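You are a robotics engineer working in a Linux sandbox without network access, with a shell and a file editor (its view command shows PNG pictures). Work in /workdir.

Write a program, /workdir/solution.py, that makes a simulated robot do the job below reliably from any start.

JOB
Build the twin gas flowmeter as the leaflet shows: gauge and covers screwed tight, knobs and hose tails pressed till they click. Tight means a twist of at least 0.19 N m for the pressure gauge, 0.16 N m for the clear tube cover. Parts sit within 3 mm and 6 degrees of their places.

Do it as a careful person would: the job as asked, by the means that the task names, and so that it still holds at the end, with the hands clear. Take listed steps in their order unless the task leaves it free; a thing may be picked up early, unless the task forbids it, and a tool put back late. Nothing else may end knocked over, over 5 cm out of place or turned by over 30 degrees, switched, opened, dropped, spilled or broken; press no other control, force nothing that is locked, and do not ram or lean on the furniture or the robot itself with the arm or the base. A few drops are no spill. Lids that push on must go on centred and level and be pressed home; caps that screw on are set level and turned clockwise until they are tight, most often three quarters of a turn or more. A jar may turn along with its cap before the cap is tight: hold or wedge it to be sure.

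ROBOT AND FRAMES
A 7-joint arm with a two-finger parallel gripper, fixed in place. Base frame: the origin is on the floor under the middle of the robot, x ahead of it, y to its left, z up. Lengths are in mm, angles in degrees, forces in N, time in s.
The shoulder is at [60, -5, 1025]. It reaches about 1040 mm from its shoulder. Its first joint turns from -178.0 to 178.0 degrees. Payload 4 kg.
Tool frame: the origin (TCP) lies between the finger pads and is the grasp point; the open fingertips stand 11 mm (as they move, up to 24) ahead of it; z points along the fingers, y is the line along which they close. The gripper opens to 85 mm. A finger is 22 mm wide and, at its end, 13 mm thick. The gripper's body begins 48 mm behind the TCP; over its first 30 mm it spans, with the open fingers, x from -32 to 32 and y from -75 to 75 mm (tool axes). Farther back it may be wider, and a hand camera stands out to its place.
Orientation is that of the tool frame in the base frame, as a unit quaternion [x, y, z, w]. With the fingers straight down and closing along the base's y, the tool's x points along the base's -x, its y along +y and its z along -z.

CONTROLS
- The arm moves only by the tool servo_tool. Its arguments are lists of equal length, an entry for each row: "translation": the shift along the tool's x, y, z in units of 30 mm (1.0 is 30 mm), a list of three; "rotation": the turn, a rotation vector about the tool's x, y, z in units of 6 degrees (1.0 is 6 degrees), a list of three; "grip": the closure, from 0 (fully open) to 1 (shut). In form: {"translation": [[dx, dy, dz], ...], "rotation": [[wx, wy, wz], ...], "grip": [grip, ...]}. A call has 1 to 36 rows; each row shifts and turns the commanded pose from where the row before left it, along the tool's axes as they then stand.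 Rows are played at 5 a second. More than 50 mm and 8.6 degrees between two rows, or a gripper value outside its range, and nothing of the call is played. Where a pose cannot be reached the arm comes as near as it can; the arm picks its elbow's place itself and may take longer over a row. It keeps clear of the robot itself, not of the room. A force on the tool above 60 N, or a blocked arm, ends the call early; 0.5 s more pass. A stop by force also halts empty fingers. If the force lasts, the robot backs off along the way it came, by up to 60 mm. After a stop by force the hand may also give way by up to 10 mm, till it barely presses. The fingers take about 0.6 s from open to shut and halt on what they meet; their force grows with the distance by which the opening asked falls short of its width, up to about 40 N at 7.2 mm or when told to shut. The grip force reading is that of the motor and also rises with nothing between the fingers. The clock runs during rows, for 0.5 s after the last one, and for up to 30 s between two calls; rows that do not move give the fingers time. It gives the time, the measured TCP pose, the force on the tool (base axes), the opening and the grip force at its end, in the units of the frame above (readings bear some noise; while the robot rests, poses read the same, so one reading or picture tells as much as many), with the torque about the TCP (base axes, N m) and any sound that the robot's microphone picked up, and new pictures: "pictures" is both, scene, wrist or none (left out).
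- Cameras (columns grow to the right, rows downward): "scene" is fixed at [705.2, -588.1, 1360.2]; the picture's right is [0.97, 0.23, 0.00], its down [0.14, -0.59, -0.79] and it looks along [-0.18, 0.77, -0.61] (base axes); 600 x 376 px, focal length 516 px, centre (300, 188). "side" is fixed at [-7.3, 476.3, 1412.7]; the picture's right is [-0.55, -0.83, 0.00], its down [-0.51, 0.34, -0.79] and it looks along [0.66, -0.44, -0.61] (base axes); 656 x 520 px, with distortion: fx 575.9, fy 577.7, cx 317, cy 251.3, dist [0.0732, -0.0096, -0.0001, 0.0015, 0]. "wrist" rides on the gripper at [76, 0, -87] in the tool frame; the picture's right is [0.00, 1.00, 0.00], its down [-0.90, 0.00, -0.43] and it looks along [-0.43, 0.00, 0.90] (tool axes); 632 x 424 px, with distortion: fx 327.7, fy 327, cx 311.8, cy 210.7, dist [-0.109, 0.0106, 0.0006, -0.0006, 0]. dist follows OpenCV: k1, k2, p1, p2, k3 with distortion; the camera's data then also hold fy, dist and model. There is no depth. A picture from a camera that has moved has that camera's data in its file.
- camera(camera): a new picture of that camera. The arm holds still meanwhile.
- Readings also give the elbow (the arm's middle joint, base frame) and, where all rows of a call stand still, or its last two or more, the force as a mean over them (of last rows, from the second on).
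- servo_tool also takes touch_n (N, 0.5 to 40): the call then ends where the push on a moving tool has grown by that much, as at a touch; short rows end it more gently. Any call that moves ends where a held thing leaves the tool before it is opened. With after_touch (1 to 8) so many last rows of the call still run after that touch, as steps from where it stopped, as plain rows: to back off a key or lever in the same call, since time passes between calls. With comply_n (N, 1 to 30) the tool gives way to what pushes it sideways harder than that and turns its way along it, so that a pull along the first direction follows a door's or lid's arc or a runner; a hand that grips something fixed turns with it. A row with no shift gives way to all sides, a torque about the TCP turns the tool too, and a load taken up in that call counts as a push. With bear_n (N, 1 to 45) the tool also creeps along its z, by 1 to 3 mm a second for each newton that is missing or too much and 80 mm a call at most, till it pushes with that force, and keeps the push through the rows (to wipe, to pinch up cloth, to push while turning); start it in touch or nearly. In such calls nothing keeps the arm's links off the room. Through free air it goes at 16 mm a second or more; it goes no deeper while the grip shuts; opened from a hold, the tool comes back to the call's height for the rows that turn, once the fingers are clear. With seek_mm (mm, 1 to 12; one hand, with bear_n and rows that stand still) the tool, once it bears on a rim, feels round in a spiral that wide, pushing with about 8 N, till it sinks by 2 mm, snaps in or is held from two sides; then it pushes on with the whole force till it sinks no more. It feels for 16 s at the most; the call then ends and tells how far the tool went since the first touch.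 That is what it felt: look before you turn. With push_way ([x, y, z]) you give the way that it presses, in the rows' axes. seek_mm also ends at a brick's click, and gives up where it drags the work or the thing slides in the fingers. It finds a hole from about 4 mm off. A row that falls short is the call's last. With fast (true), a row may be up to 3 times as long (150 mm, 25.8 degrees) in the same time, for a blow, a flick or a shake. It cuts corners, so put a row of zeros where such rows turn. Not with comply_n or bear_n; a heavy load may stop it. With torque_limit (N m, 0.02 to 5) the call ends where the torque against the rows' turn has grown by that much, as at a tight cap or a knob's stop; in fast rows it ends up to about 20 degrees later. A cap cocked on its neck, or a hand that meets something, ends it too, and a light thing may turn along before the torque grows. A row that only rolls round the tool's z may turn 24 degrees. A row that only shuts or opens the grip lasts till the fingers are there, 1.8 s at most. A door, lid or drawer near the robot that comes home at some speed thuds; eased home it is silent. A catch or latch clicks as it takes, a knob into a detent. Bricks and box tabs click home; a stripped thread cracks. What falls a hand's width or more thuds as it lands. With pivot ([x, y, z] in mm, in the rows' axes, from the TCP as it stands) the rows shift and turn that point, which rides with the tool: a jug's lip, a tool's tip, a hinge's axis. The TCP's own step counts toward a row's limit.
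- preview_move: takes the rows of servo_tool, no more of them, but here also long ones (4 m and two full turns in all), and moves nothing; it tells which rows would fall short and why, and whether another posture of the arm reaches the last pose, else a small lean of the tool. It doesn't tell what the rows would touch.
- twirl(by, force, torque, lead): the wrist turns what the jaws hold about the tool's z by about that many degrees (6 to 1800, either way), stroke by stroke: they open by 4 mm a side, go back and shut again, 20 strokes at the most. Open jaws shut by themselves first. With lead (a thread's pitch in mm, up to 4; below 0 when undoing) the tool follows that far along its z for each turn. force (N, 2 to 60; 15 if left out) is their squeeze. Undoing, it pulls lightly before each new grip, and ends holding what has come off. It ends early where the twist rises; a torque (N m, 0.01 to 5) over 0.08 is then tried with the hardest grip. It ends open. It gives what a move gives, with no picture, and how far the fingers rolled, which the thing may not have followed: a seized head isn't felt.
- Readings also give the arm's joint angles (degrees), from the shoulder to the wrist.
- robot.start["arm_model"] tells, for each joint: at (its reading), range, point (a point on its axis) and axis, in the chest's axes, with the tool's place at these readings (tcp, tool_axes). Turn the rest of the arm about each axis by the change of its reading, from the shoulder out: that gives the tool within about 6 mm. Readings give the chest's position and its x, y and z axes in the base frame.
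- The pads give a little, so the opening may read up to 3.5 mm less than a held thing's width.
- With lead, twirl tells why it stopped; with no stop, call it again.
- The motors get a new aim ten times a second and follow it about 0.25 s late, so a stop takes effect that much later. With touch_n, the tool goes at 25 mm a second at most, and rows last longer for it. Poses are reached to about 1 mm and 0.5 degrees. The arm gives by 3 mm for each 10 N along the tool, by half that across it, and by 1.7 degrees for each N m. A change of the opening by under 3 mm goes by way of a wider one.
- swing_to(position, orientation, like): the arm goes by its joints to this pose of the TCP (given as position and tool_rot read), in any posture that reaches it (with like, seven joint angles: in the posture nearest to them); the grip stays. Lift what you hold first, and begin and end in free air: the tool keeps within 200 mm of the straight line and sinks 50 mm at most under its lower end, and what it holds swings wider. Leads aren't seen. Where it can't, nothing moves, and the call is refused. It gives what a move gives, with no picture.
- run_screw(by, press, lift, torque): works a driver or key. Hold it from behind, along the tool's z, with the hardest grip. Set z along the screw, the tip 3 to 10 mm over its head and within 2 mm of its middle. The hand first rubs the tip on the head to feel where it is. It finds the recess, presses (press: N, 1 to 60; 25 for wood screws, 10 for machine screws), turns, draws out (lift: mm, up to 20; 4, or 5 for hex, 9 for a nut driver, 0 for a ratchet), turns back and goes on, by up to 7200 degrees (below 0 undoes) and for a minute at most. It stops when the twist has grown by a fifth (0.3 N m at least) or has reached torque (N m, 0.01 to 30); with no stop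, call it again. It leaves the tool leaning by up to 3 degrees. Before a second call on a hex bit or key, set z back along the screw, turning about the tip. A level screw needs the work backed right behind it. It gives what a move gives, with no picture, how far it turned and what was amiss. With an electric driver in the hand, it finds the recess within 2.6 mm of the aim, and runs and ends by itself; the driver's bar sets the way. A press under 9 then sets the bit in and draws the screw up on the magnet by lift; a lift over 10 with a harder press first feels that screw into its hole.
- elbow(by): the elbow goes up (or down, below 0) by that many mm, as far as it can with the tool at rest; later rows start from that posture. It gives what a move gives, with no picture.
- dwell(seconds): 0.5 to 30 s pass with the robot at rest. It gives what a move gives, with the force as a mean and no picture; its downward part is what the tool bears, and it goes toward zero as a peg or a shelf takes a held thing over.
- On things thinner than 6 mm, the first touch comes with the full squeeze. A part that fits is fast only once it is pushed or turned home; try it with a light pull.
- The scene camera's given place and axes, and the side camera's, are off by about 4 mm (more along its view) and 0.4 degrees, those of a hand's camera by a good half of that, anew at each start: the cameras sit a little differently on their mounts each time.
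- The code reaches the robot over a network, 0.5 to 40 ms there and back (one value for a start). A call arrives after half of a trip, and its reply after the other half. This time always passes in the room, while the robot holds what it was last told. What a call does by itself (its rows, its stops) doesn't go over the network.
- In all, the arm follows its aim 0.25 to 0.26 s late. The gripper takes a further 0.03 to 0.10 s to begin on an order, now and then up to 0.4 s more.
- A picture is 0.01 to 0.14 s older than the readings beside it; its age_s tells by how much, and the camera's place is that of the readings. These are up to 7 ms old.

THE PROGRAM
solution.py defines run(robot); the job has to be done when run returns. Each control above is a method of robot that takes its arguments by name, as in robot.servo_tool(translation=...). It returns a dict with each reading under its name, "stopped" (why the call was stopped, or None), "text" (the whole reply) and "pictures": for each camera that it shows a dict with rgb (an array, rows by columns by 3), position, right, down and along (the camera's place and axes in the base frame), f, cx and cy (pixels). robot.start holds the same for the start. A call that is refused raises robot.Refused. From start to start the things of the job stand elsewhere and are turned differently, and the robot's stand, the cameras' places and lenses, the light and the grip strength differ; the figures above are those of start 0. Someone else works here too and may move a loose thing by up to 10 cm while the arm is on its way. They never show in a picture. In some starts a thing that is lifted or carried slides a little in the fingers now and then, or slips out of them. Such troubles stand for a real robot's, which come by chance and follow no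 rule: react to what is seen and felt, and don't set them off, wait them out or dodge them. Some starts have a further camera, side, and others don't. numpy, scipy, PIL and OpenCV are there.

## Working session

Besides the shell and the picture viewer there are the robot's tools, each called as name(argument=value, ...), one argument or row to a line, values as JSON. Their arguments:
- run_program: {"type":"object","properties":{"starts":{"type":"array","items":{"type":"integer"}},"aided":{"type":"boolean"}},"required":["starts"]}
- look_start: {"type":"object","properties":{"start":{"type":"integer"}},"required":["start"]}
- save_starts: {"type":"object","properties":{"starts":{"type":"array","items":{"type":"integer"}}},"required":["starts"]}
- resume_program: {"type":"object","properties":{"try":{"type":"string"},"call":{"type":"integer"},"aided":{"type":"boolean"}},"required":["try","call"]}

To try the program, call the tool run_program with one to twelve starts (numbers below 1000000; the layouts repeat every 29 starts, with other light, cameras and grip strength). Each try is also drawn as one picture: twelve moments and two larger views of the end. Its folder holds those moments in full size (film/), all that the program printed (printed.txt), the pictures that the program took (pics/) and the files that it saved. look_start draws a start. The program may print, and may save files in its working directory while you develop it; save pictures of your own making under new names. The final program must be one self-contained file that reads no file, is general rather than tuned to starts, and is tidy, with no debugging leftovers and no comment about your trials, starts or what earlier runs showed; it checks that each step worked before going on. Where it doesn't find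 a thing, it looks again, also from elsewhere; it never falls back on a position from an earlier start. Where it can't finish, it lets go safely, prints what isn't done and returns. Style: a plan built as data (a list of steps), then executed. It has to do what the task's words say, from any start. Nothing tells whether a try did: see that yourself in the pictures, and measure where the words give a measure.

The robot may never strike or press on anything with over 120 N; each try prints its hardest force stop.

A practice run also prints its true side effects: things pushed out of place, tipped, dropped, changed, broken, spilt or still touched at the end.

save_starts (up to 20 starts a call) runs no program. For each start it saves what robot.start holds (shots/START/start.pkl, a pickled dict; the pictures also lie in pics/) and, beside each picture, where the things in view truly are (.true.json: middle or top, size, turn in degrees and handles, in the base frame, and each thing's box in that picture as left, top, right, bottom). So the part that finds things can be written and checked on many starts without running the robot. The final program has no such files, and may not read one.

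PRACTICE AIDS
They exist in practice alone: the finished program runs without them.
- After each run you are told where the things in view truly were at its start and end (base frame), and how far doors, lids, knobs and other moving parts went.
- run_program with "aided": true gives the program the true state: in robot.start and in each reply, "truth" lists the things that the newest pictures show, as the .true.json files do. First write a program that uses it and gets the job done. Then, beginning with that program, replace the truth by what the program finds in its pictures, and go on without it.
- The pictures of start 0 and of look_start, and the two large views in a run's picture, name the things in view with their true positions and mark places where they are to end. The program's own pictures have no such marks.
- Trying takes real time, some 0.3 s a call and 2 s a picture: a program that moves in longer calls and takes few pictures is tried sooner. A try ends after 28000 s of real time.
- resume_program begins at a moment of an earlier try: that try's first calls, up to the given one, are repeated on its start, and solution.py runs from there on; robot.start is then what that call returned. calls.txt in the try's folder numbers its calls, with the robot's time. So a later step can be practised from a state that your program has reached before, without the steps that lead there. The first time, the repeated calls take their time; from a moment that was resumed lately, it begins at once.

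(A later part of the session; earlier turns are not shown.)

```bash
cd /workdir/dev; cat src/f_plan.py
```

```text
# ---------------------------------------------------------------- choosing grips, viewpoints and paths

LOOK_MARGIN, TRAVEL_MARGIN, FINGER_MARGIN = 12.0, 15.0, 2.5
RELEASE_PLAY = 7.0


@dataclass
class Transfer:
    """How a part is taken and where it is put."""
    pick: Pose
    place: Pose
    opening: float
    width: float
    sweep: tuple = (0, 0)   # how far the hand may turn from `place` about the part, either way


def tool_up(tilt):
    """The room's up direction in the frame of a tool that leans by `tilt`."""
    return np.array([sin(tilt), 0.0, -cos(tilt)])


def held_stretch(kind, final):
    """Where along a part the pads hold it, and its width there."""
    if final:
        return kind.band, kind.width
    radius, low, high = max(kind.body, key=lambda c: c[0] ** 2 * (c[2] - c[1]))
    return (low, high), 2 * radius


def foot_in_hand(kind, final, lean, tilts, spare):
    """Where a part's foot should be in the tool frame for the longest hold, and that hold's length.

    The part's axis leans by `lean` in the hand. The pads stay clear of whatever the part rests on
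    at each of the tool's `tilts`.
    """
    (low, high), width = held_stretch(kind, final)
    tip, axis = fingertip(width), tool_up(lean)
    middles = np.array([(x, 0, tip - depth) for x in range(-14, 15) for depth in np.arange(-6, 24, 0.5)])
    feet = middles - (low + high) / 2 * axis
    allowed = np.ones(len(feet), bool)
    for tilt in tilts:
        up = tool_up(tilt)
        lowest = min(np.array([side * PAD_HALF_WIDTH, 0, tip]) @ up for side in (1, -1))
        rest = feet @ up + min(0, kind.height * axis @ up) - kind.radius * abs(sin(lean - tilt))
        allowed &= lowest - rest >= (kind.pad_floor if final else 2.5) + spare
    line = feet[:, None] + np.arange(low + 0.25, high, 0.5)[:, None] * axis
    inside = (ramp(PAD_HALF_WIDTH - abs(line[..., 0]), 0, 4) * ramp(tip - line[..., 2], 0, 1)
              * ramp(line[..., 2] - tip + PAD_LENGTH - 8, 0, 1))
    hold = inside.sum(1) / 2 * allowed
    centring = abs((line[..., 0] * inside).sum(1) / (inside.sum(1) + 1e-9)) + abs(tip - 11 - middles[:, 2]) / 4
    best = (np.minimum(hold, 24) - 0.05 * centring).argmax()
    return feet[best], hold[best]


def strain(pose, gap, obstacles, headroom):
    """How awkward a pose of the hand is; infinite where it is not to be had."""
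    free = min(ease(pose), ease(pose.raised(headroom)))
    room = obstacles.clearance(pose.to_world(hand_points(gap))) if free > 0 else -1
    if room < FINGER_MARGIN:
        return np.inf
    return max(0, 8 - room) ** 2 / 5 + max(0, 20 - free) / 10


def round_about(point, step):
    return bearing(point - SHOULDER) + np.arange(-180, 181, step)


def holding(foot, azimuth, tilt, foot_in_tool):
    R = attitude(azimuth, tilt)
    return Pose(foot - R @ foot_in_tool, R)


def easiest(poses, gap, obstacles, headroom):
    costs = [strain(pose, gap, obstacles, headroom) + abs(joints_for(pose)[6]) / 300 for pose in poses]
    return min(costs), poses[int(np.argmin(costs))]


def ways_to_take(part):
    """Azimuths from which the hand can take a part, and how its axis then leans against the room's up."""
    if abs(part.axis[2]) > 0.9:
        return [(round_about(part.pose.p, 15), 0 if part.upright else 180)]
    slant = np.degrees(np.arccos(part.axis[2]))
    return [([bearing(part.axis)], slant), ([bearing(part.axis) + 180], -slant)]


def best_pick(part, azimuths, tilt, foot, width, obstacles):
    poses = [holding(part.pose.p, azimuth, tilt, foot) for azimuth in azimuths]
    options = [(*easiest(poses, width + play, obstacles, 30), width + play) for play in (13, RELEASE_PLAY)]
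    return min(options, key=lambda option: option[0] + (width + 13 - option[2]) / 4)


def best_sweep(seat, tilt, foot, kind, obstacles, headroom):
    """The widest turn about a screwed part that the hand is free to make, and where in it to set the part on."""
    poses = [holding(seat, azimuth, tilt, foot) for azimuth in round_about(seat, 10)]
    gap = kind.width + RELEASE_PLAY
    labels, count = ndimage.label([strain(pose, gap, obstacles, kind.travel) < 5 for pose in poses])
    if not count:
        return np.inf, None, None
    run = np.flatnonzero(labels == np.bincount(labels[labels > 0]).argmax())
    cost, place = easiest([poses[i] for i in run], gap, obstacles, headroom)
    at, span = poses.index(place), 10 * (len(run) - 1)
    return cost + 400 / min(span + 1, 200), place, (10 * (run[0] - at), 10 * (run[-1] - at))


def approach_height(kind):
    """How far above its seat a part's foot is clear of everything that is fitted before it."""
    return (STOPPER.seat[2] + STOPPER.height - kind.seat[2] if kind is COVER else kind.travel) + 14


def plan_fitting(bench, part, side):
    """The best way to take an upright part to its seat."""
    kind, seat = part.kind, bench.seat(part.kind, side)
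    at_pick, at_seat = Obstacles(bench, part, part.pose.p), Obstacles(bench, part, seat)
    headroom = approach_height(kind)
    if kind is FLOAT:
        seat, headroom = seat + (kind.travel - kind.pad_floor) * UP, 20
    best, least = None, np.inf
    for tilt, spare in product(range(0, 61, 5), (0, 3, 6)):
        foot, hold = foot_in_hand(kind, True, tilt, [tilt], spare)
        cost = tilt / 15 + 25 / max(hold, 0.1)
        if hold < 4 or cost >= least:
            continue
        if kind.twist:
            at_place, place, sweep = best_sweep(seat, tilt, foot, kind, at_seat, headroom)
        else:
            poses = [holding(seat, azimuth, tilt, foot) for azimuth in round_about(seat, 15)]
            (at_place, place), sweep = easiest(poses, kind.width + RELEASE_PLAY, at_seat, headroom), (0, 0)
        if cost + at_place < least:
            at_start, pick, opening = best_pick(part, ways_to_take(part)[0][0], tilt, foot, kind.width, at_pick)
            if cost + at_place + at_start < least:
                best, least = Transfer(pick, place, opening, kind.width, sweep), cost + at_place + at_start
    return best


def can_be_stood_up(axis, point):
    return any(ease(Pose(point + 25 * UP, attitude(bearing(axis) + back, tilt))) > 6
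               for back, tilt in ((180, 50), (180, 55), (0, -40), (0, -35)))


def plan_set_down(bench, part, lean, foot, width, slant):
    """The best pose in which to put a held part on the table, with its axis `slant` from upright."""
    obstacles, kind = Obstacles(bench, part), part.kind
    best = np.inf, None
    for spot in bench.free_spots(part, obstacles)[:60:4]:
        poses = []
        for azimuth in round_about(spot, 15):
            axis = attitude(azimuth, lean - slant) @ tool_up(lean)
            if slant == 0 or can_be_stood_up(axis, spot):
                rest = resting(kind, axis, spot[:2], TABLE, kind.height / 2)
                poses.append(holding(rest.p, azimuth, lean - slant, foot))
        if poses:
            best = min(best, easiest(poses, width + 13, obstacles, 40), key=lambda option: option[0])
        if best[0] < 1.5:
            break
    return best


def plan_turning(bench, part, slants):
    """The best way to take a part and put it down elsewhere with its axis at one of `slants` from upright."""
    kind, obstacles, options = part.kind, Obstacles(bench, part), []
    width = held_stretch(kind, False)[1]
    for (azimuths, slant), goal, tilt in product(ways_to_take(part), slants, range(-40, 61, 5)):
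        lean = tilt + slant
        after = (lean - goal + 180) % 360 - 180
        for spare in (0, 3, 6) if -42 < after < 62 else ():
            foot, hold = foot_in_hand(kind, False, lean, [tilt, after], spare)
            cost, pick, opening = best_pick(part, azimuths, tilt, foot, width, obstacles)
            cost += 25 / max(hold, 0.1) + (abs(tilt) + abs(after)) / 30
            if hold > 3 and cost < np.inf:
                options.append((cost, pick, opening, lean, foot, goal))
    best, least = None, np.inf
    for cost, pick, opening, lean, foot, goal in sorted(options, key=lambda option: option[0])[:6]:
        if cost < least - 1:
            at_place, place = plan_set_down(bench, part, lean, foot, width, goal)
            if cost + at_place < least:
                best, least = Transfer(pick, place, opening, width), cost + at_place
    return best


def viewpoint(bench, target, wish, distance, subject=None, unlike=None, slant=0.0):
    """A free pose, turned as nearly like `wish` as may be, from which the camera has `target` in plain sight.

    The line of sight is at least `slant` from the vertical, and well away from that of the pose `unlike`.
    """
    obstacles, screens = Obstacles(bench), Obstacles(bench, subject, target)
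    turns = [wish] + [attitude(azimuth, tilt) for azimuth in round_about(target, 20) for tilt in range(-30, 61, 10)]
    options = product(turns, (0, 20, 45, 80, 130))
    for R, further in sorted(options, key=lambda option: norm(spin_of(wish.T @ option[0])) + option[1]):
        sight = R @ CAMERA_AXES @ unit(np.array([0, -0.1, 1]))
        pose = Pose(target - (distance + further) * sight - R @ CAMERA_AT, R)
        if (-sight[2] <= cos(slant) and (unlike is None or sight @ unlike.R @ CAMERA_AXES[:, 2] < cos(28))
                and ease(pose) > 3 and joints_for(pose)[5] > 28
                and obstacles.clearance(pose.to_world(hand_points(FULL_GAP))) > LOOK_MARGIN
                and screens.clearance(target - np.arange(15, 160, 5)[:, None] * sight) > 8):
            return pose
    raise Setback("no place to look from")


def between(start, goal):
    """Poses along the joints' straight way, close enough together for one row each."""
    a, b = joints_for(start), joints_for(goal)
    count = 1 + int(max(norm(goal.p - start.p) / 25, abs(a - b).max() / 6, norm(spin_of(start.R.T @ goal.R)) / 6))
    return [pose_for(a + (b - a) * i / count) for i in range(1, count + 1)]


def route(start, goal, obstacles, points):
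    """The lowest free way up, across and down for the tool with `points` on it: its two corners, or None."""
    def room(pose):
        return obstacles.clearance(pose.to_world(points))

    def climbs(low, high):
        least = min(room(low) - 0.5, 5)
        return all(room(within_reach(low.raised(rise))) > least for rise in np.arange(10, high.p[2] - low.p[2], 10))

    for level in np.arange(min(start.p[2], goal.p[2]), TABLE + 440, 12):
        first, last = (within_reach(pose.raised(max(0, level - pose.p[2]))) for pose in (start, goal))
        if (all(room(pose) > TRAVEL_MARGIN for pose in [first, last] + between(first, last))
                and climbs(start, first) and climbs(goal, last)):
            return first, last
    return None
```

```bash
cd /workdir/dev; cat src/g_arm.py src/h_job.py
```

```text
# ---------------------------------------------------------------- moving the arm

class Arm:
    """Moves that are reckoned from the measured pose, and the latest readings."""

    def __init__(self, robot):
        self.robot, self.optics = robot, Optics()
        self.opening, self.sounds = FULL_GAP, []
        self.read(robot.start)

    def read(self, reply):
        self.pose = Pose(np.array(reply["position"], float), Rotation.from_quat(reply["tool_rot"]).as_matrix())
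        self.gap, self.joints = reply["finger_gap"], np.array(reply["joint angles"])
        self.force = np.array(reply.get("mean force", reply["contact_force"]), float)
        self.torque, self.stopped = np.array(reply["ft_torque"], float), reply.get("stopped")
        if reply.get("heard"):
            self.sounds.append(str(reply["heard"]))

    def follow(self, poses, **limits):
        """Goes through poses, one to a row; tells whether it got to the end."""
        steps = list(zip([self.pose] + poses, poses))
        for first in range(0, len(steps), 36):
            rows = steps[first:first + 36]
            self.read(self.robot.servo_tool(
                translation=[(a.to_local(b.p) / 30).tolist() for a, b in rows],
                rotation=[(spin_of(a.R.T @ b.R) / 6).tolist() for a, b in rows],
                grip=[float(np.clip(1 - self.opening / FULL_GAP, 0, 1))] * len(rows), **limits))
            if self.stopped:
                return False
        return True

    def line(self, goal, step=20.0, start=None):
        start = start or self.pose
        about = spin_of(start.R.T @ goal.R)
        count = 1 + int(max(norm(goal.p - start.p) / step, norm(about) / 6))
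        return [Pose(start.p + (goal.p - start.p) * i / count, start.R @ spin(about * i / count))
                for i in range(1, count + 1)]

    def move(self, goal, step=20.0, rest=0, **limits):
        return self.follow(self.line(goal, step) + [goal] * rest, **limits)

    def shift(self, by, step=20.0, rest=0, **limits):
        return self.move(self.pose.shifted(by), step, rest, **limits)

    def set_fingers(self, opening):
        self.opening = opening
        self.follow([self.pose] * 3)

    def glide(self, point, target, heights, touch):
        """Brings a point of the tool down on `target` by way of heights over it; False if it meets something."""
        return all(self.shift(target + height * UP - self.pose.to_world(point), 2.5, touch_n=touch)
                   for height in heights)

    def rise(self):
        self.move(aloft(self.pose))

    def swing(self, goal):
        """Goes to a pose by way of free air, and gets the arm into its usual posture there."""
        self.rise()
        for drawn_in in (0, 40, 90):
            over = aloft(goal).shifted(-drawn_in * heading(bearing(wrist_of(goal))))
            try:
                self.read(self.robot.swing_to(position=over.p.tolist(), like=joints_for(over).tolist(),
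                                              orientation=Rotation.from_matrix(over.R).as_quat().tolist()))
            except self.robot.Refused:
                self.follow(between(self.pose, aloft(pose_for(joints_for(self.pose) * [1, 1, 1, 1, 0.5, 1, 0.5]))))
                continue
            self.follow(self.line(aloft(goal)) + self.line(goal, start=aloft(goal)))
            return
        raise Setback("the arm finds no way")

    def in_posture(self):
        return abs(self.joints[2]) < 45 and self.joints[5] > 10 and abs(self.joints[6] - joints_for(self.pose)[6]) < 35

    def straighten(self):
        """Puts the elbow back on top."""
        if abs(self.joints[2]) > 25:
            self.read(self.robot.elbow(by=150))

    def travel(self, goal, obstacles, load=np.zeros((0, 3)), opening=None):
        """Takes the hand, and the points of its load, to a free pose."""
        gaps = {round(self.gap)} | ({round(opening)} if opening else set())
        corners = route(self.pose, goal, obstacles, np.vstack([load] + [hand_points(gap) for gap in gaps]))
        if corners is None:
            raise Setback("no free way for the hand")
        first, last = corners
        arrived = norm(first.p - self.pose.p) < 1 or self.move(first)
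        self.opening = opening or self.opening
        if not (arrived and self.follow(between(self.pose, last) + [last])):
            raise Setback(f"the move was cut short ({self.stopped})")
        self.straighten()
        if norm(self.pose.p - last.p) > 10 or norm(spin_of(self.pose.R.T @ last.R)) > 4 or not self.in_posture():
            self.swing(last)
        if norm(self.pose.p - last.p) > 2.5 and norm(goal.p - last.p) > 1:
            self.move(last)
        if not self.move(goal, 15):
            raise Setback(f"the move was cut short ({self.stopped})")

    def look(self):
        picture = self.robot.camera(camera="wrist")["pictures"]["wrist"]
        return View(picture, self.pose.p, self.gap, self.optics)


# ---------------------------------------------------------------- the work

PITCH = 1.5
SURE, LIKELY = 0.42, 0.15       # outline scores: a part is there, or the place is worth a closer look
SURVEY = [(560, azimuth, 90, 15) for azimuth in range(-6, 80, 14)] + [(700, azimuth, 0, 30) for azimuth in (48, 28, 8)]
SECOND_SURVEY = ([(760, azimuth, 0, 30) for azimuth in range(-20, 90, 18)]
                 + [(480, azimuth, -90, 15) for azimuth in range(90, -30, -20)])


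def survey_pose(radius, azimuth, side, tilt):
    R = attitude(azimuth + side, tilt)
    return Pose(lifted((SHOULDER + radius * heading(azimuth))[:2], TABLE + 430) - R @ CAMERA_AT, R)


class Job:
    def __init__(self, robot):
        self.arm, self.bench = Arm(robot), Bench()
        self.held = None        # the part in the hand, posed in the tool frame

    # -- looking

    def sweep(self, stations):
        views = []
        for station in stations:
            pose = survey_pose(*station)
            if not views:
                self.arm.opening = FULL_GAP
                self.arm.swing(pose)
            else:
                self.arm.follow(between(self.arm.pose, pose) + [pose])
                self.arm.straighten()
            views.append(self.arm.look())
        return views

    def look_at(self, target, wish, distance=165, **options):
        pose = viewpoint(self.bench, target, wish, distance, **options)
        self.arm.travel(pose, Obstacles(self.bench), opening=FULL_GAP)
        return self.arm.look()

    def survey(self, *_):
        """Finds the block, the tray, the leaflet and the parts, and learns the camera's mount on the block."""
        bench, views = self.bench, []
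        for stations in (SURVEY, SECOND_SURVEY):
            views += self.sweep(stations)
            self.arm.optics.white = white_of([view.rgb for view in views[:7]])
            bench.block, bench.leaflet = find_block(views), find_leaflet(views)
            if bench.block and bench.leaflet:
                break
        if not bench.block:
            raise Setback("the block is not in sight")
        self.calibrate(views)
        bench.tray, bench.parts = find_tray(views), []
        self.add_parts(views, STANDING)
        views += self.views_of_block()
        self.calibrate(views)
        bench.tray, bench.parts = find_tray(views), []
        self.find_missing(views)
        bench.firm = [part.pose.p for part in bench.parts] + [
            pose.to_world([sx * x, sy * y, 0]) for pose, x, y, _ in bench.slabs() for sx, sy in product((1, -1), (1, -1))]
        if bench.leaflet:
            face, half = bench.leaflet
            foot = face.p - face.R[:, 1] * (face.p[2] - TABLE) / face.R[2, 1]
            bench.firm += [foot + side * half * face.R[:, 0] for side in (1, -1)]

    def views_of_block(self):
        middle = self.bench.block.to_world([0, 0, 40])
        radial = bearing(middle - SHOULDER)
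        wishes = ((100, 10, 200), (50, 10, 240), (0, 0, 200), (0, 45, 210), (-50, 10, 240), (-100, 10, 200))
        return [self.look_at(middle, attitude(radial + side, tilt), distance) for side, tilt, distance in wishes]

    def calibrate(self, views):
        bench = self.bench
        bench.block = adjust(views, block_outline, bench.block, (5, 5, 0, 0, 0, 3, 2, 2, 2, 0.3, 0.3, 0.3),
                             windows=(16, 8, 4, 3, 2, 1.5, 1.5))
        if agreement(views, block_outline, bench.block)[0] < 0.5:
            raise Setback("the block does not match its pictures")

    def add_parts(self, views, stances):
        """Adds the missing parts that are plain in the views, and gives the doubtful ones, best first."""
        bench, doubtful = self.bench, []
        found = [fit for kind in bench.missing() for fit in bench.candidates(views, kind, stances)]
        for part, score in sorted(found, key=lambda fit: -fit[1]):
            if score > LIKELY and part.kind in bench.missing() and bench.has_room_for(part):
                (bench.parts if score > SURE and part.kind is not STOPPER else doubtful).append(part)
        return doubtful

    def find_missing(self, views=None):
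        """Accounts for every part, looking closer and from elsewhere as needed."""
        bench = self.bench
        for stations in (SURVEY, SECOND_SURVEY):
            if not bench.missing():
                return
            views = views or self.sweep(stations)
            self.add_parts(views, STANDING)
            doubtful = self.add_parts(views, STANDING + FALLEN)
            for part in doubtful[:10]:
                if part.kind in bench.missing() and bench.has_room_for(part):
                    bench.parts.append(part)
                    if not self.study(part):
                        bench.parts.remove(part)
            views = None

    def study(self, part):
        """Tells from two sides whether a part is there and how it rests."""
        wish = attitude(bearing(part.middle - SHOULDER), 15)
        first = self.look_at(part.middle, wish, subject=part)
        views = [first, self.look_at(part.middle, wish, subject=part, unlike=first.tool)]
        xy = part.middle[:2]
        found, score = recognise(views, part.kind, xy, self.bench.ground(xy), STANDING + FALLEN, 8, part.kind.height / 2)
        part.pose = found.pose
        return score > 0.3

    def sight(self, part, wish):
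        """Takes a close look at a loose part just before it is taken."""
        view = self.look_at(part.at(part.kind.mark), wish, subject=part)
        pose, _ = best_match([view], part_outline(part.kind), [part.pose], 4)
        found, score = settle([view], Part(part.kind, pose))
        if score < 0.3 or colour_of([view], found) < 0.1:
            self.bench.parts.remove(part)
            raise Setback(f"the {part.kind.name} is no longer where it was")
        part.pose = found.pose

    # -- handling

    def load_points(self):
        return self.held.pose.to_world(np.vstack([circle(r, z * UP, 6)[0] for r, _, high in self.held.kind.body
                                                  for z in np.arange(high, -1, -high / 4)]))

    def take(self, part, plan):
        """Looks at a part, plans with `plan` how to move it, and closes the fingers on it."""
        arm, transfer = self.arm, plan()
        if transfer:
            self.sight(part, transfer.pick.R)
            transfer = plan()
        if not transfer:
            return None
        pick = transfer.pick
        arm.travel(pick.raised(part.kind.height + 12 if part.kind.height < 30 else 35), Obstacles(self.bench),
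                   opening=transfer.opening)
        arm.look()
        if not arm.glide(np.zeros(3), pick.p, (15, 6, 2, 0), 5):
            raise Setback(f"the fingers met something beside the {part.kind.name}")
        arm.set_fingers(0)
        if not -3.5 < arm.gap - transfer.width < 3:
            arm.set_fingers(transfer.opening)
            self.bench.parts.remove(part)
            raise Setback(f"the fingers did not close on the {part.kind.name}")
        axis = unit(arm.pose.R.T @ part.axis * [1, 0, 1])
        middle = arm.pose.to_local(part.at(part.kind.mark)) * [1, 0, 1]
        self.held = Part(part.kind, Pose(middle - part.kind.mark * axis, frame_along(axis)))
        self.bench.parts.remove(part)
        arm.shift((8 + part.kind.sunk) * UP, 6)
        self.check_hold()
        return transfer

    def carry(self, goal):
        self.arm.travel(goal, Obstacles(self.bench), self.load_points())
        self.check_hold()

    def check_hold(self):
        if self.arm.gap < 0.6 * held_stretch(self.held.kind, True)[1]:
            raise Setback(f"the {self.held.kind.name} slipped out of the fingers")
        view = self.arm.look()
        self.measure_hold(view)

    def measure_hold(self, view):
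        pass

    def let_go(self, width):
        """Opens the fingers round the held part, which then belongs to the bench again."""
        arm, held = self.arm, self.held
        arm.set_fingers(width + RELEASE_PLAY)
        part = Part(held.kind, Pose(arm.pose.to_world(held.pose.p), arm.pose.R @ held.pose.R))
        self.held = None
        arm.shift(30 * UP, 8)
        self.bench.parts.append(part)
        return part

    def turn_over(self, part):
        """Puts a part down elsewhere: upright if that can be done, else on its side in a handier direction."""
        for slants in ((0,), (90, -90)):
            transfer = self.take(part, lambda: plan_turning(self.bench, part, slants))
            if transfer:
                break
        else:
            raise Setback(f"the {part.kind.name} cannot be reached")
        self.carry(transfer.place.raised(20))
        self.arm.glide(np.zeros(3), transfer.place.p, (5, -3), 2)
        part = self.let_go(transfer.width + 6)
        if not self.study(part):
            self.bench.parts.remove(part)
            raise Setback(f"the {part.kind.name} did not stay where it was put")
        return part

    def bring(self, kind, side):
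        """Takes a loose part of a kind, standing it up first if need be, and holds it over its seat."""
        bench = self.bench
        self.find_missing()
        if not bench.loose(kind):
            raise Setback(f"no loose {kind.name} is in sight")
        part = max(bench.loose(kind), key=lambda p: p.upright * 500 + norm(p.pose.p - bench.seat(kind, -side))
                   - norm(p.pose.p - bench.seat(kind, side)))
        for _ in range(5):
            transfer = self.take(part, lambda: plan_fitting(bench, part, side)) if part.upright else None
            if transfer:
                break
            part = self.turn_over(part)
        else:
            raise Setback(f"the {kind.name} cannot be brought to the block")
        mouth = self.mouth(kind, side)
        over = mouth + (approach_height(kind) - kind.travel) * UP
        self.carry(self.presenting(over, transfer.place))
        return transfer, mouth

    def presenting(self, foot, like):
        """The pose, turned like another, that has the held part upright with its foot at `foot`."""
        axis = self.held.axis
        return holding(foot, bearing(like.R[:, 1]) + 90, np.degrees(np.arctan2(axis[0], -axis[2])), self.held.pose.p)

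    def mouth(self, kind, side):
        """Where a part's foot first meets its seat."""
        mouth = self.bench.seat(kind, side) + kind.travel * UP
        if kind in (FLOAT, STOPPER):
            tube = next(part for part in self.bench.parts if part.kind is TUBE and part.side == side)
            mouth[:2] = tube.at(TUBE.height)[:2]
        return mouth

    def foot(self):
        return self.arm.pose.to_world(self.held.pose.p)

    def enter(self, mouth, depth, touch):
        """Lowers the held part into its seat by `depth`, feeling round if it lands on the rim."""
        arm = self.arm
        ring = [radius * heading(azimuth) for radius, step in ((1.0, 60), (2.0, 40)) for azimuth in range(0, 360, step)]
        heights = (9, 6, 3.5, 1.5)
        for offset in [np.zeros(3)] + ring:
            if arm.glide(self.held.pose.p, mouth + offset, heights, touch):
                arm.shift((mouth[2] - depth - self.foot()[2]) * UP, 2, touch_n=touch)
            if self.foot()[2] < mouth[2] - min(3, depth - 1.5):
                return
            arm.shift(4 * UP, 4)
            heights = (3, 1.5)
        raise Setback(f"the {self.held.kind.name} does not go in")

    def confirm(self, part, side):
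        """Looks whether a part sits in its place, and notes it as fitted."""
        kind, bench = part.kind, self.bench
        part.pose = Pose(bench.seat(kind, side), np.eye(3))
        view = self.look_at(part.at(kind.mark), self.arm.pose.R, subject=part, slant=35)
        part.side = side

    def push_in(self, kind, side):
        """Presses a part into or onto its seat."""
        arm = self.arm
        transfer, mouth = self.bring(kind, side)
        arm.sounds.clear()
        self.enter(mouth, kind.travel + 3, 4)
        arm.shift((mouth[2] - kind.travel - 10 - self.foot()[2]) * UP, 2, touch_n=11)
        self.confirm(self.let_go(kind.width), side)

    def drop_in(self, kind, side):
        """Sets a float into the mouth of its tube and lets it slide down."""
        transfer, mouth = self.bring(kind, side)
        self.enter(mouth, kind.pad_floor - 1.5, 2.5)
        self.confirm(self.let_go(kind.width), side)

    def screw_on(self, kind, side):
        """Sets a part on its thread and turns it clockwise, stroke by stroke, until it is tight."""
        arm = self.arm
        transfer, mouth = self.bring(kind, side)
        coarse = np.arange(approach_height(kind) - kind.travel - 25, 12, -25)
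        if arm.glide(self.held.pose.p, mouth, [*coarse, 10, 7, 4.5, 2], 3):
            arm.shift(-8 * UP, 2, touch_n=3)
        low, high = transfer.sweep
        angle, turned = 0, 0
        start = self.presenting(lifted(mouth[:2], self.foot()[2]), transfer.place)
        while turned < 360 * (kind.travel / PITCH + 3):
            arm.shift(-1.5 * UP, 2)
            swept = np.linspace(0, angle - low, 2 + int((angle - low) / 7))[1:]
            if not arm.follow([arm.pose.turned(-a, mouth).raised(-PITCH * a / 360) for a in swept], torque_limit=0.12):
                if self.tighten(mouth):
                    break
            middle = (low + high) / 2
            reached = (bearing(arm.pose.R[:, 1]) - bearing(start.R[:, 1]) - middle + 180) % 360 - 180 + middle
            turned, angle = turned + angle - reached, reached
            self.ease_off()
            arm.set_fingers(kind.width + RELEASE_PLAY + 2)
            level = start.raised(-min(PITCH * turned / 360, kind.travel))
            back = [level.turned(a, mouth) for a in np.linspace(angle, high, 2 + int((high - angle) / 7.5))]
            arm.follow(back)
            arm.move(back[-1])
            arm.set_fingers(0)
            angle = high
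        else:
            raise Setback(f"the {kind.name} does not get tight")
        self.confirm(self.let_go(kind.width), side)

    def ease_off(self):
        pass

    def tighten(self, centre):
        """Creeps on clockwise; tells whether the torque has stayed well above what counts as tight."""
        arm, twist, firm = self.arm, self.held.kind.twist, 0
        for _ in range(14):
            arm.move(arm.pose.turned(-1.5, centre), rest=2)
            torque = arm.torque[2] + np.cross(arm.pose.p - centre, arm.force)[2] / 1000
            firm = firm + 1 if torque > twist + 0.08 else 0
            if firm >= 3 or torque > 2.6 * twist:
                return True
        return False

    def recover(self):
        """Puts down whatever is still in the hand, and forgets where the loose parts were."""
        arm, held = self.arm, self.held
        if held and arm.gap > 0.6 * held.kind.width:
            lean = np.degrees(np.arctan2(held.axis[0], -held.axis[2]))
            part = Part(held.kind, Pose(arm.pose.to_world(held.pose.p), arm.pose.R @ held.pose.R))
            slant = 90 * round(np.degrees(np.arccos(part.axis[2])) / 90)
            place = plan_set_down(self.bench, part, lean, held.pose.p, arm.gap, slant)[1]
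            if place:
                arm.travel(place.raised(20), Obstacles(self.bench), self.load_points())
                arm.glide(np.zeros(3), place.p, (5, -8), 2)
            self.let_go(arm.gap + 6)
        self.held = None
        self.stand_clear()
        self.bench.parts = [part for part in self.bench.parts if part.side]

    def stand_clear(self):
        self.arm.rise()


@dataclass(frozen=True)
class Step:
    words: str
    action: callable
    kind: Kind = None
    side: int = 1


PLAN = [Step("find the block and the parts", Job.survey),
        Step("screw the pressure gauge tight", Job.screw_on, GAUGE)] + [
    Step(words.format(which), action, kind, side)
    for words, action, kind in (("press the {} valve knob till it clicks", Job.push_in, KNOB),
                                ("press the {} hose tail till it clicks", Job.push_in, TAIL),
                                ("seat the {} seal cup", Job.push_in, CUP),
                                ("stand the {} scale tube in its cup", Job.push_in, TUBE),
                                ("drop the {} float into its tube", Job.drop_in, FLOAT),
                                ("put the stopper on the {} tube", Job.push_in, STOPPER),
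                                ("screw the {} tube cover tight", Job.screw_on, COVER))
    for which, side in (("left", -1), ("right", 1))]


def run(robot):
    job = Job(robot)
    for step in PLAN:
        for attempt in range(3):
            try:
                step.action(job, step.kind, step.side)
                break
            except Setback as setback:
                print(f"{step.words}: {setback}")
                job.recover()
        else:
            return
    job.stand_clear()
```

```bash
cd /workdir/dev; cat hook.py drop_hook.py ed.py lg lib.py truth.py; cat /tmp/fall.py /tmp/t7.py /tmp/t4.py; ls /workdir /workdir/runs* | head -60
```

```text
# ---- dev hook
import pickle as _pk, time as _tm, traceback as _tb
np.set_printoptions(suppress=True,linewidth=220,precision=2)
_LOG=[]; _S=dict(truth=[],tag='',depth=0,f=open('log.txt','w'),t=0,n=0)
_NAMES={'rubber seal cup':CUP,'scale tube':TUBE,'red float':FLOAT,'white tube stopper':STOPPER,'pressure gauge':GAUGE,'clear tube cover':COVER,'green valve knob':KNOB,'brass hose tail':TAIL}
def _say(*a): print('%6.0f #%d'%(_S['t'],_S['n']),' '*_S['depth'],*a,file=_S['f'],flush=True)
def _ser(p): return (p.kind.name,p.pose.p,p.pose.R,p.side)
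def _true(kind,mid):
    C=[t for t in _S['truth'] if _NAMES.get(t['name']) is kind]
    if not C: return ''
    t=min(C,key=lambda t:norm(mid-t['centre'])); return 'err %s tilt %s'%((mid-t['centre']).round(1),t['tilt'])
def _fmt(x):
    if isinstance(x,Part): return '<%s %s ax%s %s>'%(x.kind.name,x.pose.p.round(1),x.axis.round(2),_true(x.kind,x.middle))
    if isinstance(x,Kind): return x.name
    if isinstance(x,Pose): return 'P%s az%.0f t%.0f'%(x.p.round(1),bearing(x.R[:,1])+90,np.degrees(np.arcsin(x.R[2,0])))
    if isinstance(x,Transfer): return 'T(%s -> %s open %s sweep %s)'%(_fmt(x.pick),_fmt(x.place),x.opening,np.array(x.sweep))
    if isinstance(x,(tuple,list)): return '['+' '.join(_fmt(y) for y in x[:6])+']'
    if isinstance(x,(np.ndarray,float)): return str(np.round(x,2)) if np.size(x)<8 else '..'
    if isinstance(x,(int,str,bool,np.bool_)) or x is None: return str(x)
    return '.'
def _wrap(owner,name,after=None):
    f=owner[name] if isinstance(owner,dict) else getattr(owner,name)
    def g(*a,**k):
        old=_S['tag']; _S['tag']=old+'/'+name; _S['depth']+=1; t=_tm.process_time()
        try:
            r=f(*a,**k); _say(name,' '.join(s for s in map(_fmt,a) if s!='.'),'=>',_fmt(r),after(*a) if after else '','(%.0fs)'%(_tm.process_time()-t)); return r
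        except Setback as e: _say(name,'SETBACK',e); raise
        finally: _S['tag']=old; _S['depth']-=1
    if isinstance(owner,dict): owner[name]=g
    else: setattr(owner,name,g)
    return g
class _Spy:
    def __init__(s,r): s.r=r; s.start=r.start; s.Refused=r.Refused
    def __getattr__(s,n):
        def f(**k):
            o=getattr(s.r,n)(**k); _S['n']+=1; _S['t']=o.get('t',_S['t'])
            if n=='camera':
                T=o.get('truth') or []; _S['truth']=T['things'] if isinstance(T,dict) else T; j=_S['job']; a=j.arm
                d=dict(o['pictures']['wrist']); d.update(p=a.pose.p,R=a.pose.R,gap=a.gap,truth=_S['truth'],name=_S['tag'],mount=a.optics.mount.copy(),n=_S['n'],
                    held=j.held and _ser(j.held),parts=[_ser(p) for p in j.bench.parts],block=j.bench.block and (j.bench.block.p,j.bench.block.R)); _LOG.append(d)
            elif n!='servo_tool' or o['stopped'] or o.get('heard') or any(w in _S['tag'] for w in('enter','tighten')) or _S['tag'].endswith(('screw_on','push_in','screw_on/glide')):
                j=_S['job']; P=Pose(np.array(o['position']),Rotation.from_quat(o['tool_rot']).as_matrix())
                _say('  .',n[:5],'foot' if j.held else 'tcp',(P.to_world(j.held.pose.p) if j.held else P.p).round(1),'az%.0f'%(bearing(P.R[:,1])+90),'F',o['contact_force'],'Tz',o['ft_torque'][2],'gap',o['finger_gap'],'q',np.array(o['joint angles'])[[2,4,5,6]].astype(int),o.get('heard') or '',(o['stopped'] or '')[:70])
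            return o
        return f
_init=Job.__init__
def _i(s,r): _S['job']=s; _init(s,r)
Job.__init__=_i
def _cal(j,*a):
    T=[t for d in _LOG for t in d['truth'] if t['name']=='gas block']; b=j.bench.block
    return 'mount %s'%j.arm.optics.mount+(' err %s'%(b.p+4.5*b.R[:,1]-T[0]['centre'])[:2] if T else '')
_after=dict(calibrate=_cal,find_missing=lambda j,*a:'missing %s'%[k.name for k in j.bench.missing()],check_hold=lambda j,*a:j.held and _true(j.held.kind,j.arm.pose.to_world(j.held.middle)),enter=lambda j,m,*a:'foot-mouth %s'%(j.foot()-m))
_new={}
for _n in [n for n,f in vars(Job).items() if callable(f) and n[0]!='_' and n not in('foot','load_points','presenting','mouth','look_at','ease_off','carry')]: _f=getattr(Job,_n); _new[_f]=_wrap(Job,_n,_after.get(_n))
for _n in ('plan_fitting','plan_turning'): _wrap(globals(),_n)
PLAN=[Step(s.words,_new[s.action],s.kind,s.side) for s in PLAN]
_run=run
def run(robot):
    try: _run(_Spy(robot))
    except Exception: print(_tb.format_exc()[-900:]); _say(_tb.format_exc())
    finally: _pk.dump(_LOG,open('log.pkl','wb'))
_sv=_new[[f for f in _new if f.__name__=='survey'][0]]
def _sv2(j,*a):
    try: _sv(j,*a)
    finally:
        b=j.bench; t=lambda P:P and (P.p,P.R)
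        _pk.dump(dict(block=t(b.block),tray=t(b.tray),leaflet=b.leaflet and (t(b.leaflet[0]),b.leaflet[1]),parts=[_ser(p) for p in b.parts],firm=b.firm),open('bench.pkl','wb'))
        for p in b.parts: _S['truth']=[t for d in _LOG for t in d['truth']]; _say('   part',_fmt(p))
PLAN[0]=Step(PLAN[0].words,_sv2)
def _drops(j,*a):
    arm,b=j.arm,j.bench; rng=np.random.default_rng(int(b.block.p[0]*10)); P=[p for p in b.parts if p.upright and p.kind is not FLOAT]
    P=[P[i] for i in rng.permutation(len(P))][:_ND]; seen=[]
    for part in P:
        try:
            if part not in b.parts: continue
            tr=j.take(part,lambda:plan_fitting(b,part,1))
            if not tr: continue
            goal=j.presenting(b.seat(part.kind,1)+approach_height(part.kind)*UP,tr.place)
            first,last=route(arm.pose,goal,Obstacles(b),np.vstack([j.load_points(),hand_points(round(arm.gap))]))
            arm.move(first); W=between(arm.pose,last); k=int(rng.uniform(0,.75)*len(W))
            if k: arm.follow(W[:k])
            arm.opening=60 if part.kind.width>30 else 40; h=j.foot(); j.held=None
            arm.follow(W[k:k+2]); arm.follow([arm.pose]*8); arm.look(); _say('DROP',part.kind.name,h.round())
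            arm.move(arm.pose.raised(40)); 
        except Setback as e: j.held=None; arm.rise()
    _S['tag']='/after'; V=j.sweep(SURVEY); T={(t['name'],tuple(np.round(np.array(t['centre'])/4))):t for d in _LOG[-len(V):] for t in d['truth'] if t['name'] in _NAMES}
    F=[]
    for t in T.values():
        c=np.array(t['centre']); k=_NAMES[t['name']]
        if not any(p.kind is k and norm(p.middle-c)<5 for p in b.parts+F):
            _say('FELL',k.name,c,'tilt',t['tilt'],'yaw',t['yaw'],'ground',b.ground(c[:2]))
            if c[2]>700:
                r=k.radius if t['tilt']<20 or t['tilt']>160 else max(k.radius,k.height/2); F.append(Part(k,Pose(c-k.height/2*UP,np.eye(3))))
    b.parts+=F
    for p in F:
        try:
            _S['tag']='/fallen%d'%F.index(p); wish=attitude(bearing(p.middle-SHOULDER),15)
            v=j.look_at(p.middle,wish,subject=p,distance=175+p.kind.height/2); j.look_at(p.middle,wish,subject=p,unlike=v.tool,distance=175+p.kind.height/2); j.look_at(p.middle,attitude(bearing(p.middle-SHOULDER)+90,0),subject=p,distance=175+p.kind.height/2)
        except Setback as e: arm.rise()
_ND=8
PLAN=[PLAN[0],Step('drops',_drops)]
import glob
def path(k): return glob.glob(f'/workdir/dev/src/{k}_*.py')[0]
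def sub(k,a,b):
    p=path(k); s=open(p).read(); assert s.count(a)==1,(p,a,s.count(a)); open(p,'w').write(s.replace(a,b))
def cut(k,a,b,new=''):
    """replace from the start of a up to the start of b"""
    p=path(k); s=open(p).read(); assert s.count(a)==1,(p,a,s.count(a)); i=s.index(a); j=s.index(b,i+1) if b else len(s); old=s[i:j]; open(p,'w').write(s[:i]+new+s[j:]); return old
#!/bin/bash
# lg RUN [grep pattern]
sed 's/stopped in row/STOP/; s/: the force.*//; s/: the torque.*/ TQ/; s/  */ /g; s/\. servo //; s/\[ /[/g; s/ \]/]/g; s/ => None//; s/ (0s)//; s/\[\. \. \. \. \. \.\]//; s/ax\[-\?0\. -\?0\. 1\.\] //g' /workdir/runs/$1/log.txt | grep -E "${2:-.}" | cut -c1-${3:-170}
import glob,pickle,sys,time
sys.path.insert(0,'/workdir/dev')
for f in sorted(glob.glob('/workdir/dev/src/*.py')): exec(compile(open(f).read(),f,'exec'))
from mont import mont
np.set_printoptions(suppress=True,linewidth=200,precision=2)
NAMES={'rubber seal cup':CUP,'scale tube':TUBE,'red float':FLOAT,'white tube stopper':STOPPER,'pressure gauge':GAUGE,'clear tube cover':COVER,'green valve knob':KNOB,'brass hose tail':TAIL}
def load(run,names=None,optics=None):
    L=pickle.load(open(f'/workdir/runs/{run}/log.pkl','rb'))
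    if names: L=[d for d in L if d['name'].startswith(names)]
    o=optics or Optics(white_of([d['rgb'] for d in L[:10]]))
    V=[View(d,d['p'],d.get('gap') or 85,o) for d in L]
    for v,d in zip(V,L): v.d=d
    return V
def draw(v,items,k=2,mask=True,crop=None):
    im=v.rgb[...,::-1].copy()
    if mask: im[cv2.morphologyEx(v.open_sight,cv2.MORPH_GRADIENT,np.ones((2,2),np.uint8))>0]=(255,0,255)
    im=cv2.resize(im,None,fx=k,fy=k,interpolation=cv2.INTER_CUBIC)
    for outline,pose in items:
        for u in traced(v,outline,pose)[1]: cv2.circle(im,tuple(((u+.5)*k-.5).round().astype(int).tolist()),1,(0,255,0),-1)
    if crop is not None:
        c,h=crop; u=(v.project(c)*k).clip(0,[632*k,424*k]).round().astype(int); h=int(h*k); im=cv2.copyMakeBorder(im,h,h,h,h,0)[u[1]:u[1]+2*h,u[0]:u[0]+2*h]
    return im
def true_block(T):
    b=[t for t in T if t['name']=='gas block'][0]; R=turn('z',b['yaw']); return Pose(np.array([*b['centre'][:2],TABLE])-4.5*R[:,1],R)
def track(run,name=None):
    """changes of the true places over a run"""
    L=pickle.load(open(f'/workdir/runs/{run}/log.pkl','rb')); last={}; out=[]
    for d in L:
        for t in d['truth']:
            if t['name'] in NAMES and (name is None or name in t['name']):
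                key=(t['name'],tuple(t['centre']),t['tilt'])
                if not any(k[0]==key[0] and norm(np.subtract(k[1],key[1]))<2.5 and abs(k[2]-key[2])<5 for k in last):
                    last[key]=1; out.append((d['n'],d['name'].split('/')[-2:],t['name'],t['centre'],t['tilt'],t['yaw'],d['p'].round()))
    return out
def views(run,a,b):
    L=pickle.load(open(f'/workdir/runs/{run}/log.pkl','rb')); w=white_of([d['rgb'] for d in L[:7]]); V=[]
    for d in L:
        if a<=d['n']<=b: v=View(d,d['p'],d['gap'],Optics(w,d['mount'])); v.d=d; V.append(v)
    return V
def crop(v,c,half,size=200):
    u=v.project(np.array(c,float)); h=half/v.scale_at(np.array(c,float)); k=size/(2*h)
    M=np.array([[k,0,size/2-k*u[0]],[0,k,size/2-k*u[1]]]); return cv2.warpAffine(v.rgb[...,::-1].copy(),M,(size,size),flags=cv2.INTER_CUBIC)
def sheet(ims,cols,path='/workdir/v/a.png'):
    ims=list(ims); ims+=[0*ims[0]]*(-len(ims)%cols); cv2.imwrite(path,np.vstack([np.hstack(ims[i:i+cols]) for i in range(0,len(ims),cols)]))
def label(im,s): cv2.putText(im,s,(3,12),0,.42,(0,0,0),3); cv2.putText(im,s,(3,12),0,.42,(0,255,255),1); return im
import json,pickle,glob
def truth(s):
    T={}
    for f in glob.glob(f'/workdir/shots/{s}/pics/*.true.json'):
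        for th in json.load(open(f))['things']: T[(th['name'],tuple(th['centre']))]=th
    return list(T.values())
import sys,re; sys.path.insert(0,'/workdir/dev')
from lib import *
def fallen(runs=(1,2,3,10,11)):
    for s in runs:
        run='014_start%d'%s; V=views(run,0,9999); F=[]
        for l in open(f'/workdir/runs/{run}/log.txt'):
            m=re.search(r'FELL (.*) \[(.*)\] tilt (\d+) yaw (\S+)',l)
            if m:
                c=np.array(m[2].split(),float)
                if c[2]>700: F.append(([k for k in KINDS if k.name==m[1]][0],c,int(m[3]),float(m[4])))
        for i,(k,c,t,y) in enumerate(F):
            vs=[v for v in V if v.d['name'].startswith('/fallen%d'%i)]
            if vs and any(norm(c-x['centre'])<3 for x in vs[0].d['truth']): yield s,k,c,t,y,vs,V
if __name__=='__main__':
    ims=[]
    for s,k,c,t,y,vs,V in fallen():
        if t>20 and k is not TAIL or k is TUBE and c[2]>790 or (k is TAIL and c[2]>750):
            for v in (vs+vs+vs)[:3]: ims.append(label(crop(v,c,max(k.height*.65,20),140),'%d %s t%d'%(s,k.name[-5:],t)))
    sheet(ims,9)
from fall import *
def bench_load(run):
    b=pickle.load(open(f'/workdir/runs/{run}/bench.pkl','rb')); K={k.name:k for k in KINDS}; tr=b['tray']
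    if tr and not isinstance(tr[0],np.ndarray): tr=tr[0] if tr[1][0]<tr[1][1] else (tr[0][0],tr[0][1]@turn('z',90))
    return Bench(Pose(*b['block']),tr and Pose(*tr),b['leaflet'] and (Pose(*b['leaflet'][0]),b['leaflet'][1]),[Part(K[n],Pose(p,R),s) for n,p,R,s in b['parts']],b['firm'])
def study(b,vs,k,xy):
    fits=b.recognise(vs,k,xy,k.height/2,8+k.height/10,True)
    free=[settle(vs,p,True) for p,_ in fits[:3] if p.level]
    return fits,[(p,merit(vs,p)) for p in free]
if __name__=='__main__':
  rng=np.random.default_rng(0); R=[]
  for s,k,c,t,y,vs,V in fallen():
    b=bench_load('014_start%d'%s); t0=time.time()
    if s==3: b.tray=find_tray([v for v in V if v.d['name'].startswith('/after')])
    fits,free=study(b,vs[:2],k,c[:2]+rng.uniform(-4,4,2))
    f=lambda p,m:'%3.0f/%4.0f %.2f s%+.1f e%.1f'%(slant_of(p.axis),bearing(p.axis),m,sense_of(vs[:2],p),norm(p.middle-c))
    oth=[x for x in fits if x[0].axis@fits[0][0].axis<.9][:1]
    print('%2d %s t%3d'%(s,k.name[-5:],t),'|',f(*fits[0]),'|',*[f(*x) for x in oth],'| free',*[f(*x) for x in sorted(free,key=lambda x:-x[1])[:1]],'%.0fs'%(time.time()-t0),flush=True)
    R.append((s,k.name,c,max(fits[:1]+[(p,m-.06) for p,m in free],key=lambda x:x[1])[0].pose))
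  pickle.dump([(s,n,c,P.p,P.R) for s,n,c,P in R],open('/tmp/fallen.pkl','wb'))
import sys; sys.path.insert(0,'/workdir/dev')
from lib import *
from truth import truth
def f(x): return 'az%.0f t%.0f'%((bearing(x.R[:,1])+90-bearing(x.p-SHOULDER)+180)%360-180,np.degrees(np.arcsin(x.R[2,0])))
def bench_of(s):
    T=truth(s); tu=[t for t in T if 'scale' in t['name']]; R=turn('z',tu[0]['yaw']); c=lifted(np.mean([t['centre'][:2] for t in tu],0),740.)-98*R[:,1]
    b=Bench(true_block(T),(Pose(c,R),np.array([135,130.])))
    for t in T:
        if t['name'] in NAMES:
            k=NAMES[t['name']]; ax=UP if t['tilt']==0 else -UP if t['tilt']>150 else heading(t['yaw']+LY); xy=np.array(t['centre'][:2])
            b.parts.append(Part(k,resting(k,ax,xy,b.ground(xy)-k.sunk,k.height/2)))
    b.firm=[p.pose.p for p in b.parts]+[pose.to_world([sx*x,sy*y,0]) for pose,x,y,_ in b.slabs() for sx,sy in product((1,-1),(1,-1))]
    n=-R[:,1]*cos(30)+UP*.5; al=unit(np.cross(UP,n)); b.leaflet=(Pose(c+R[:,1]*150+R[:,0]*120,np.array([al,np.cross(n,al),n]).T),230) if s in(5,18) else None
    return b
LY=0
if __name__=='__main__':
  for s in map(int,sys.argv[1:]):
    b=bench_of(s); o=[]; t=time.time()
    for st in PLAN[1:]:
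        p=b.loose(st.kind)[0]
        while not p.upright:
            tr=plan_turning(b,p,(0,)) or plan_turning(b,p,(90,-90))
            if not tr: o.append('TURN FAIL'); break
            h=Pose(tr.pick.to_local(p.pose.p),tr.pick.R.T@p.pose.R); p.pose=Pose(tr.place.to_world(h.p),tr.place.R@h.R); o.append('turn(%s>%s %s)'%(f(tr.pick),f(tr.place),p.pose.p.round()))
        tr=plan_fitting(b,p,st.side)
        o.append(st.kind.name[-5:]+(':FAIL' if not tr else ':%s%s%s'%(f(tr.place)[f(tr.place).index('t'):],'n' if tr.opening<tr.width+10 else '',' sw%d'%(tr.sweep[1]-tr.sweep[0]) if st.kind.twist else '')))
        p.pose=Pose(b.seat(st.kind,st.side),np.eye(3)); p.side=st.side
    print(s,'r%.0f'%norm((b.block.p-SHOULDER)[:2]),' '.join(o),round(time.time()-t),flush=True)
/workdir:
dev
pics
runs
shots
solution.py
start0
v

/workdir/runs:
002_start1
004_start0
005_start0
006_start0
007_start6
008_start0
009_start0
010_start0
011_start16
011_start18
011_start25
011_start4
011_start5
011_start7
012_start0
013_start18
013_start25
013_start4
013_start5
013_start7
013_start9
014_start1
014_start10
014_start11
014_start2
014_start3
014_start8
```

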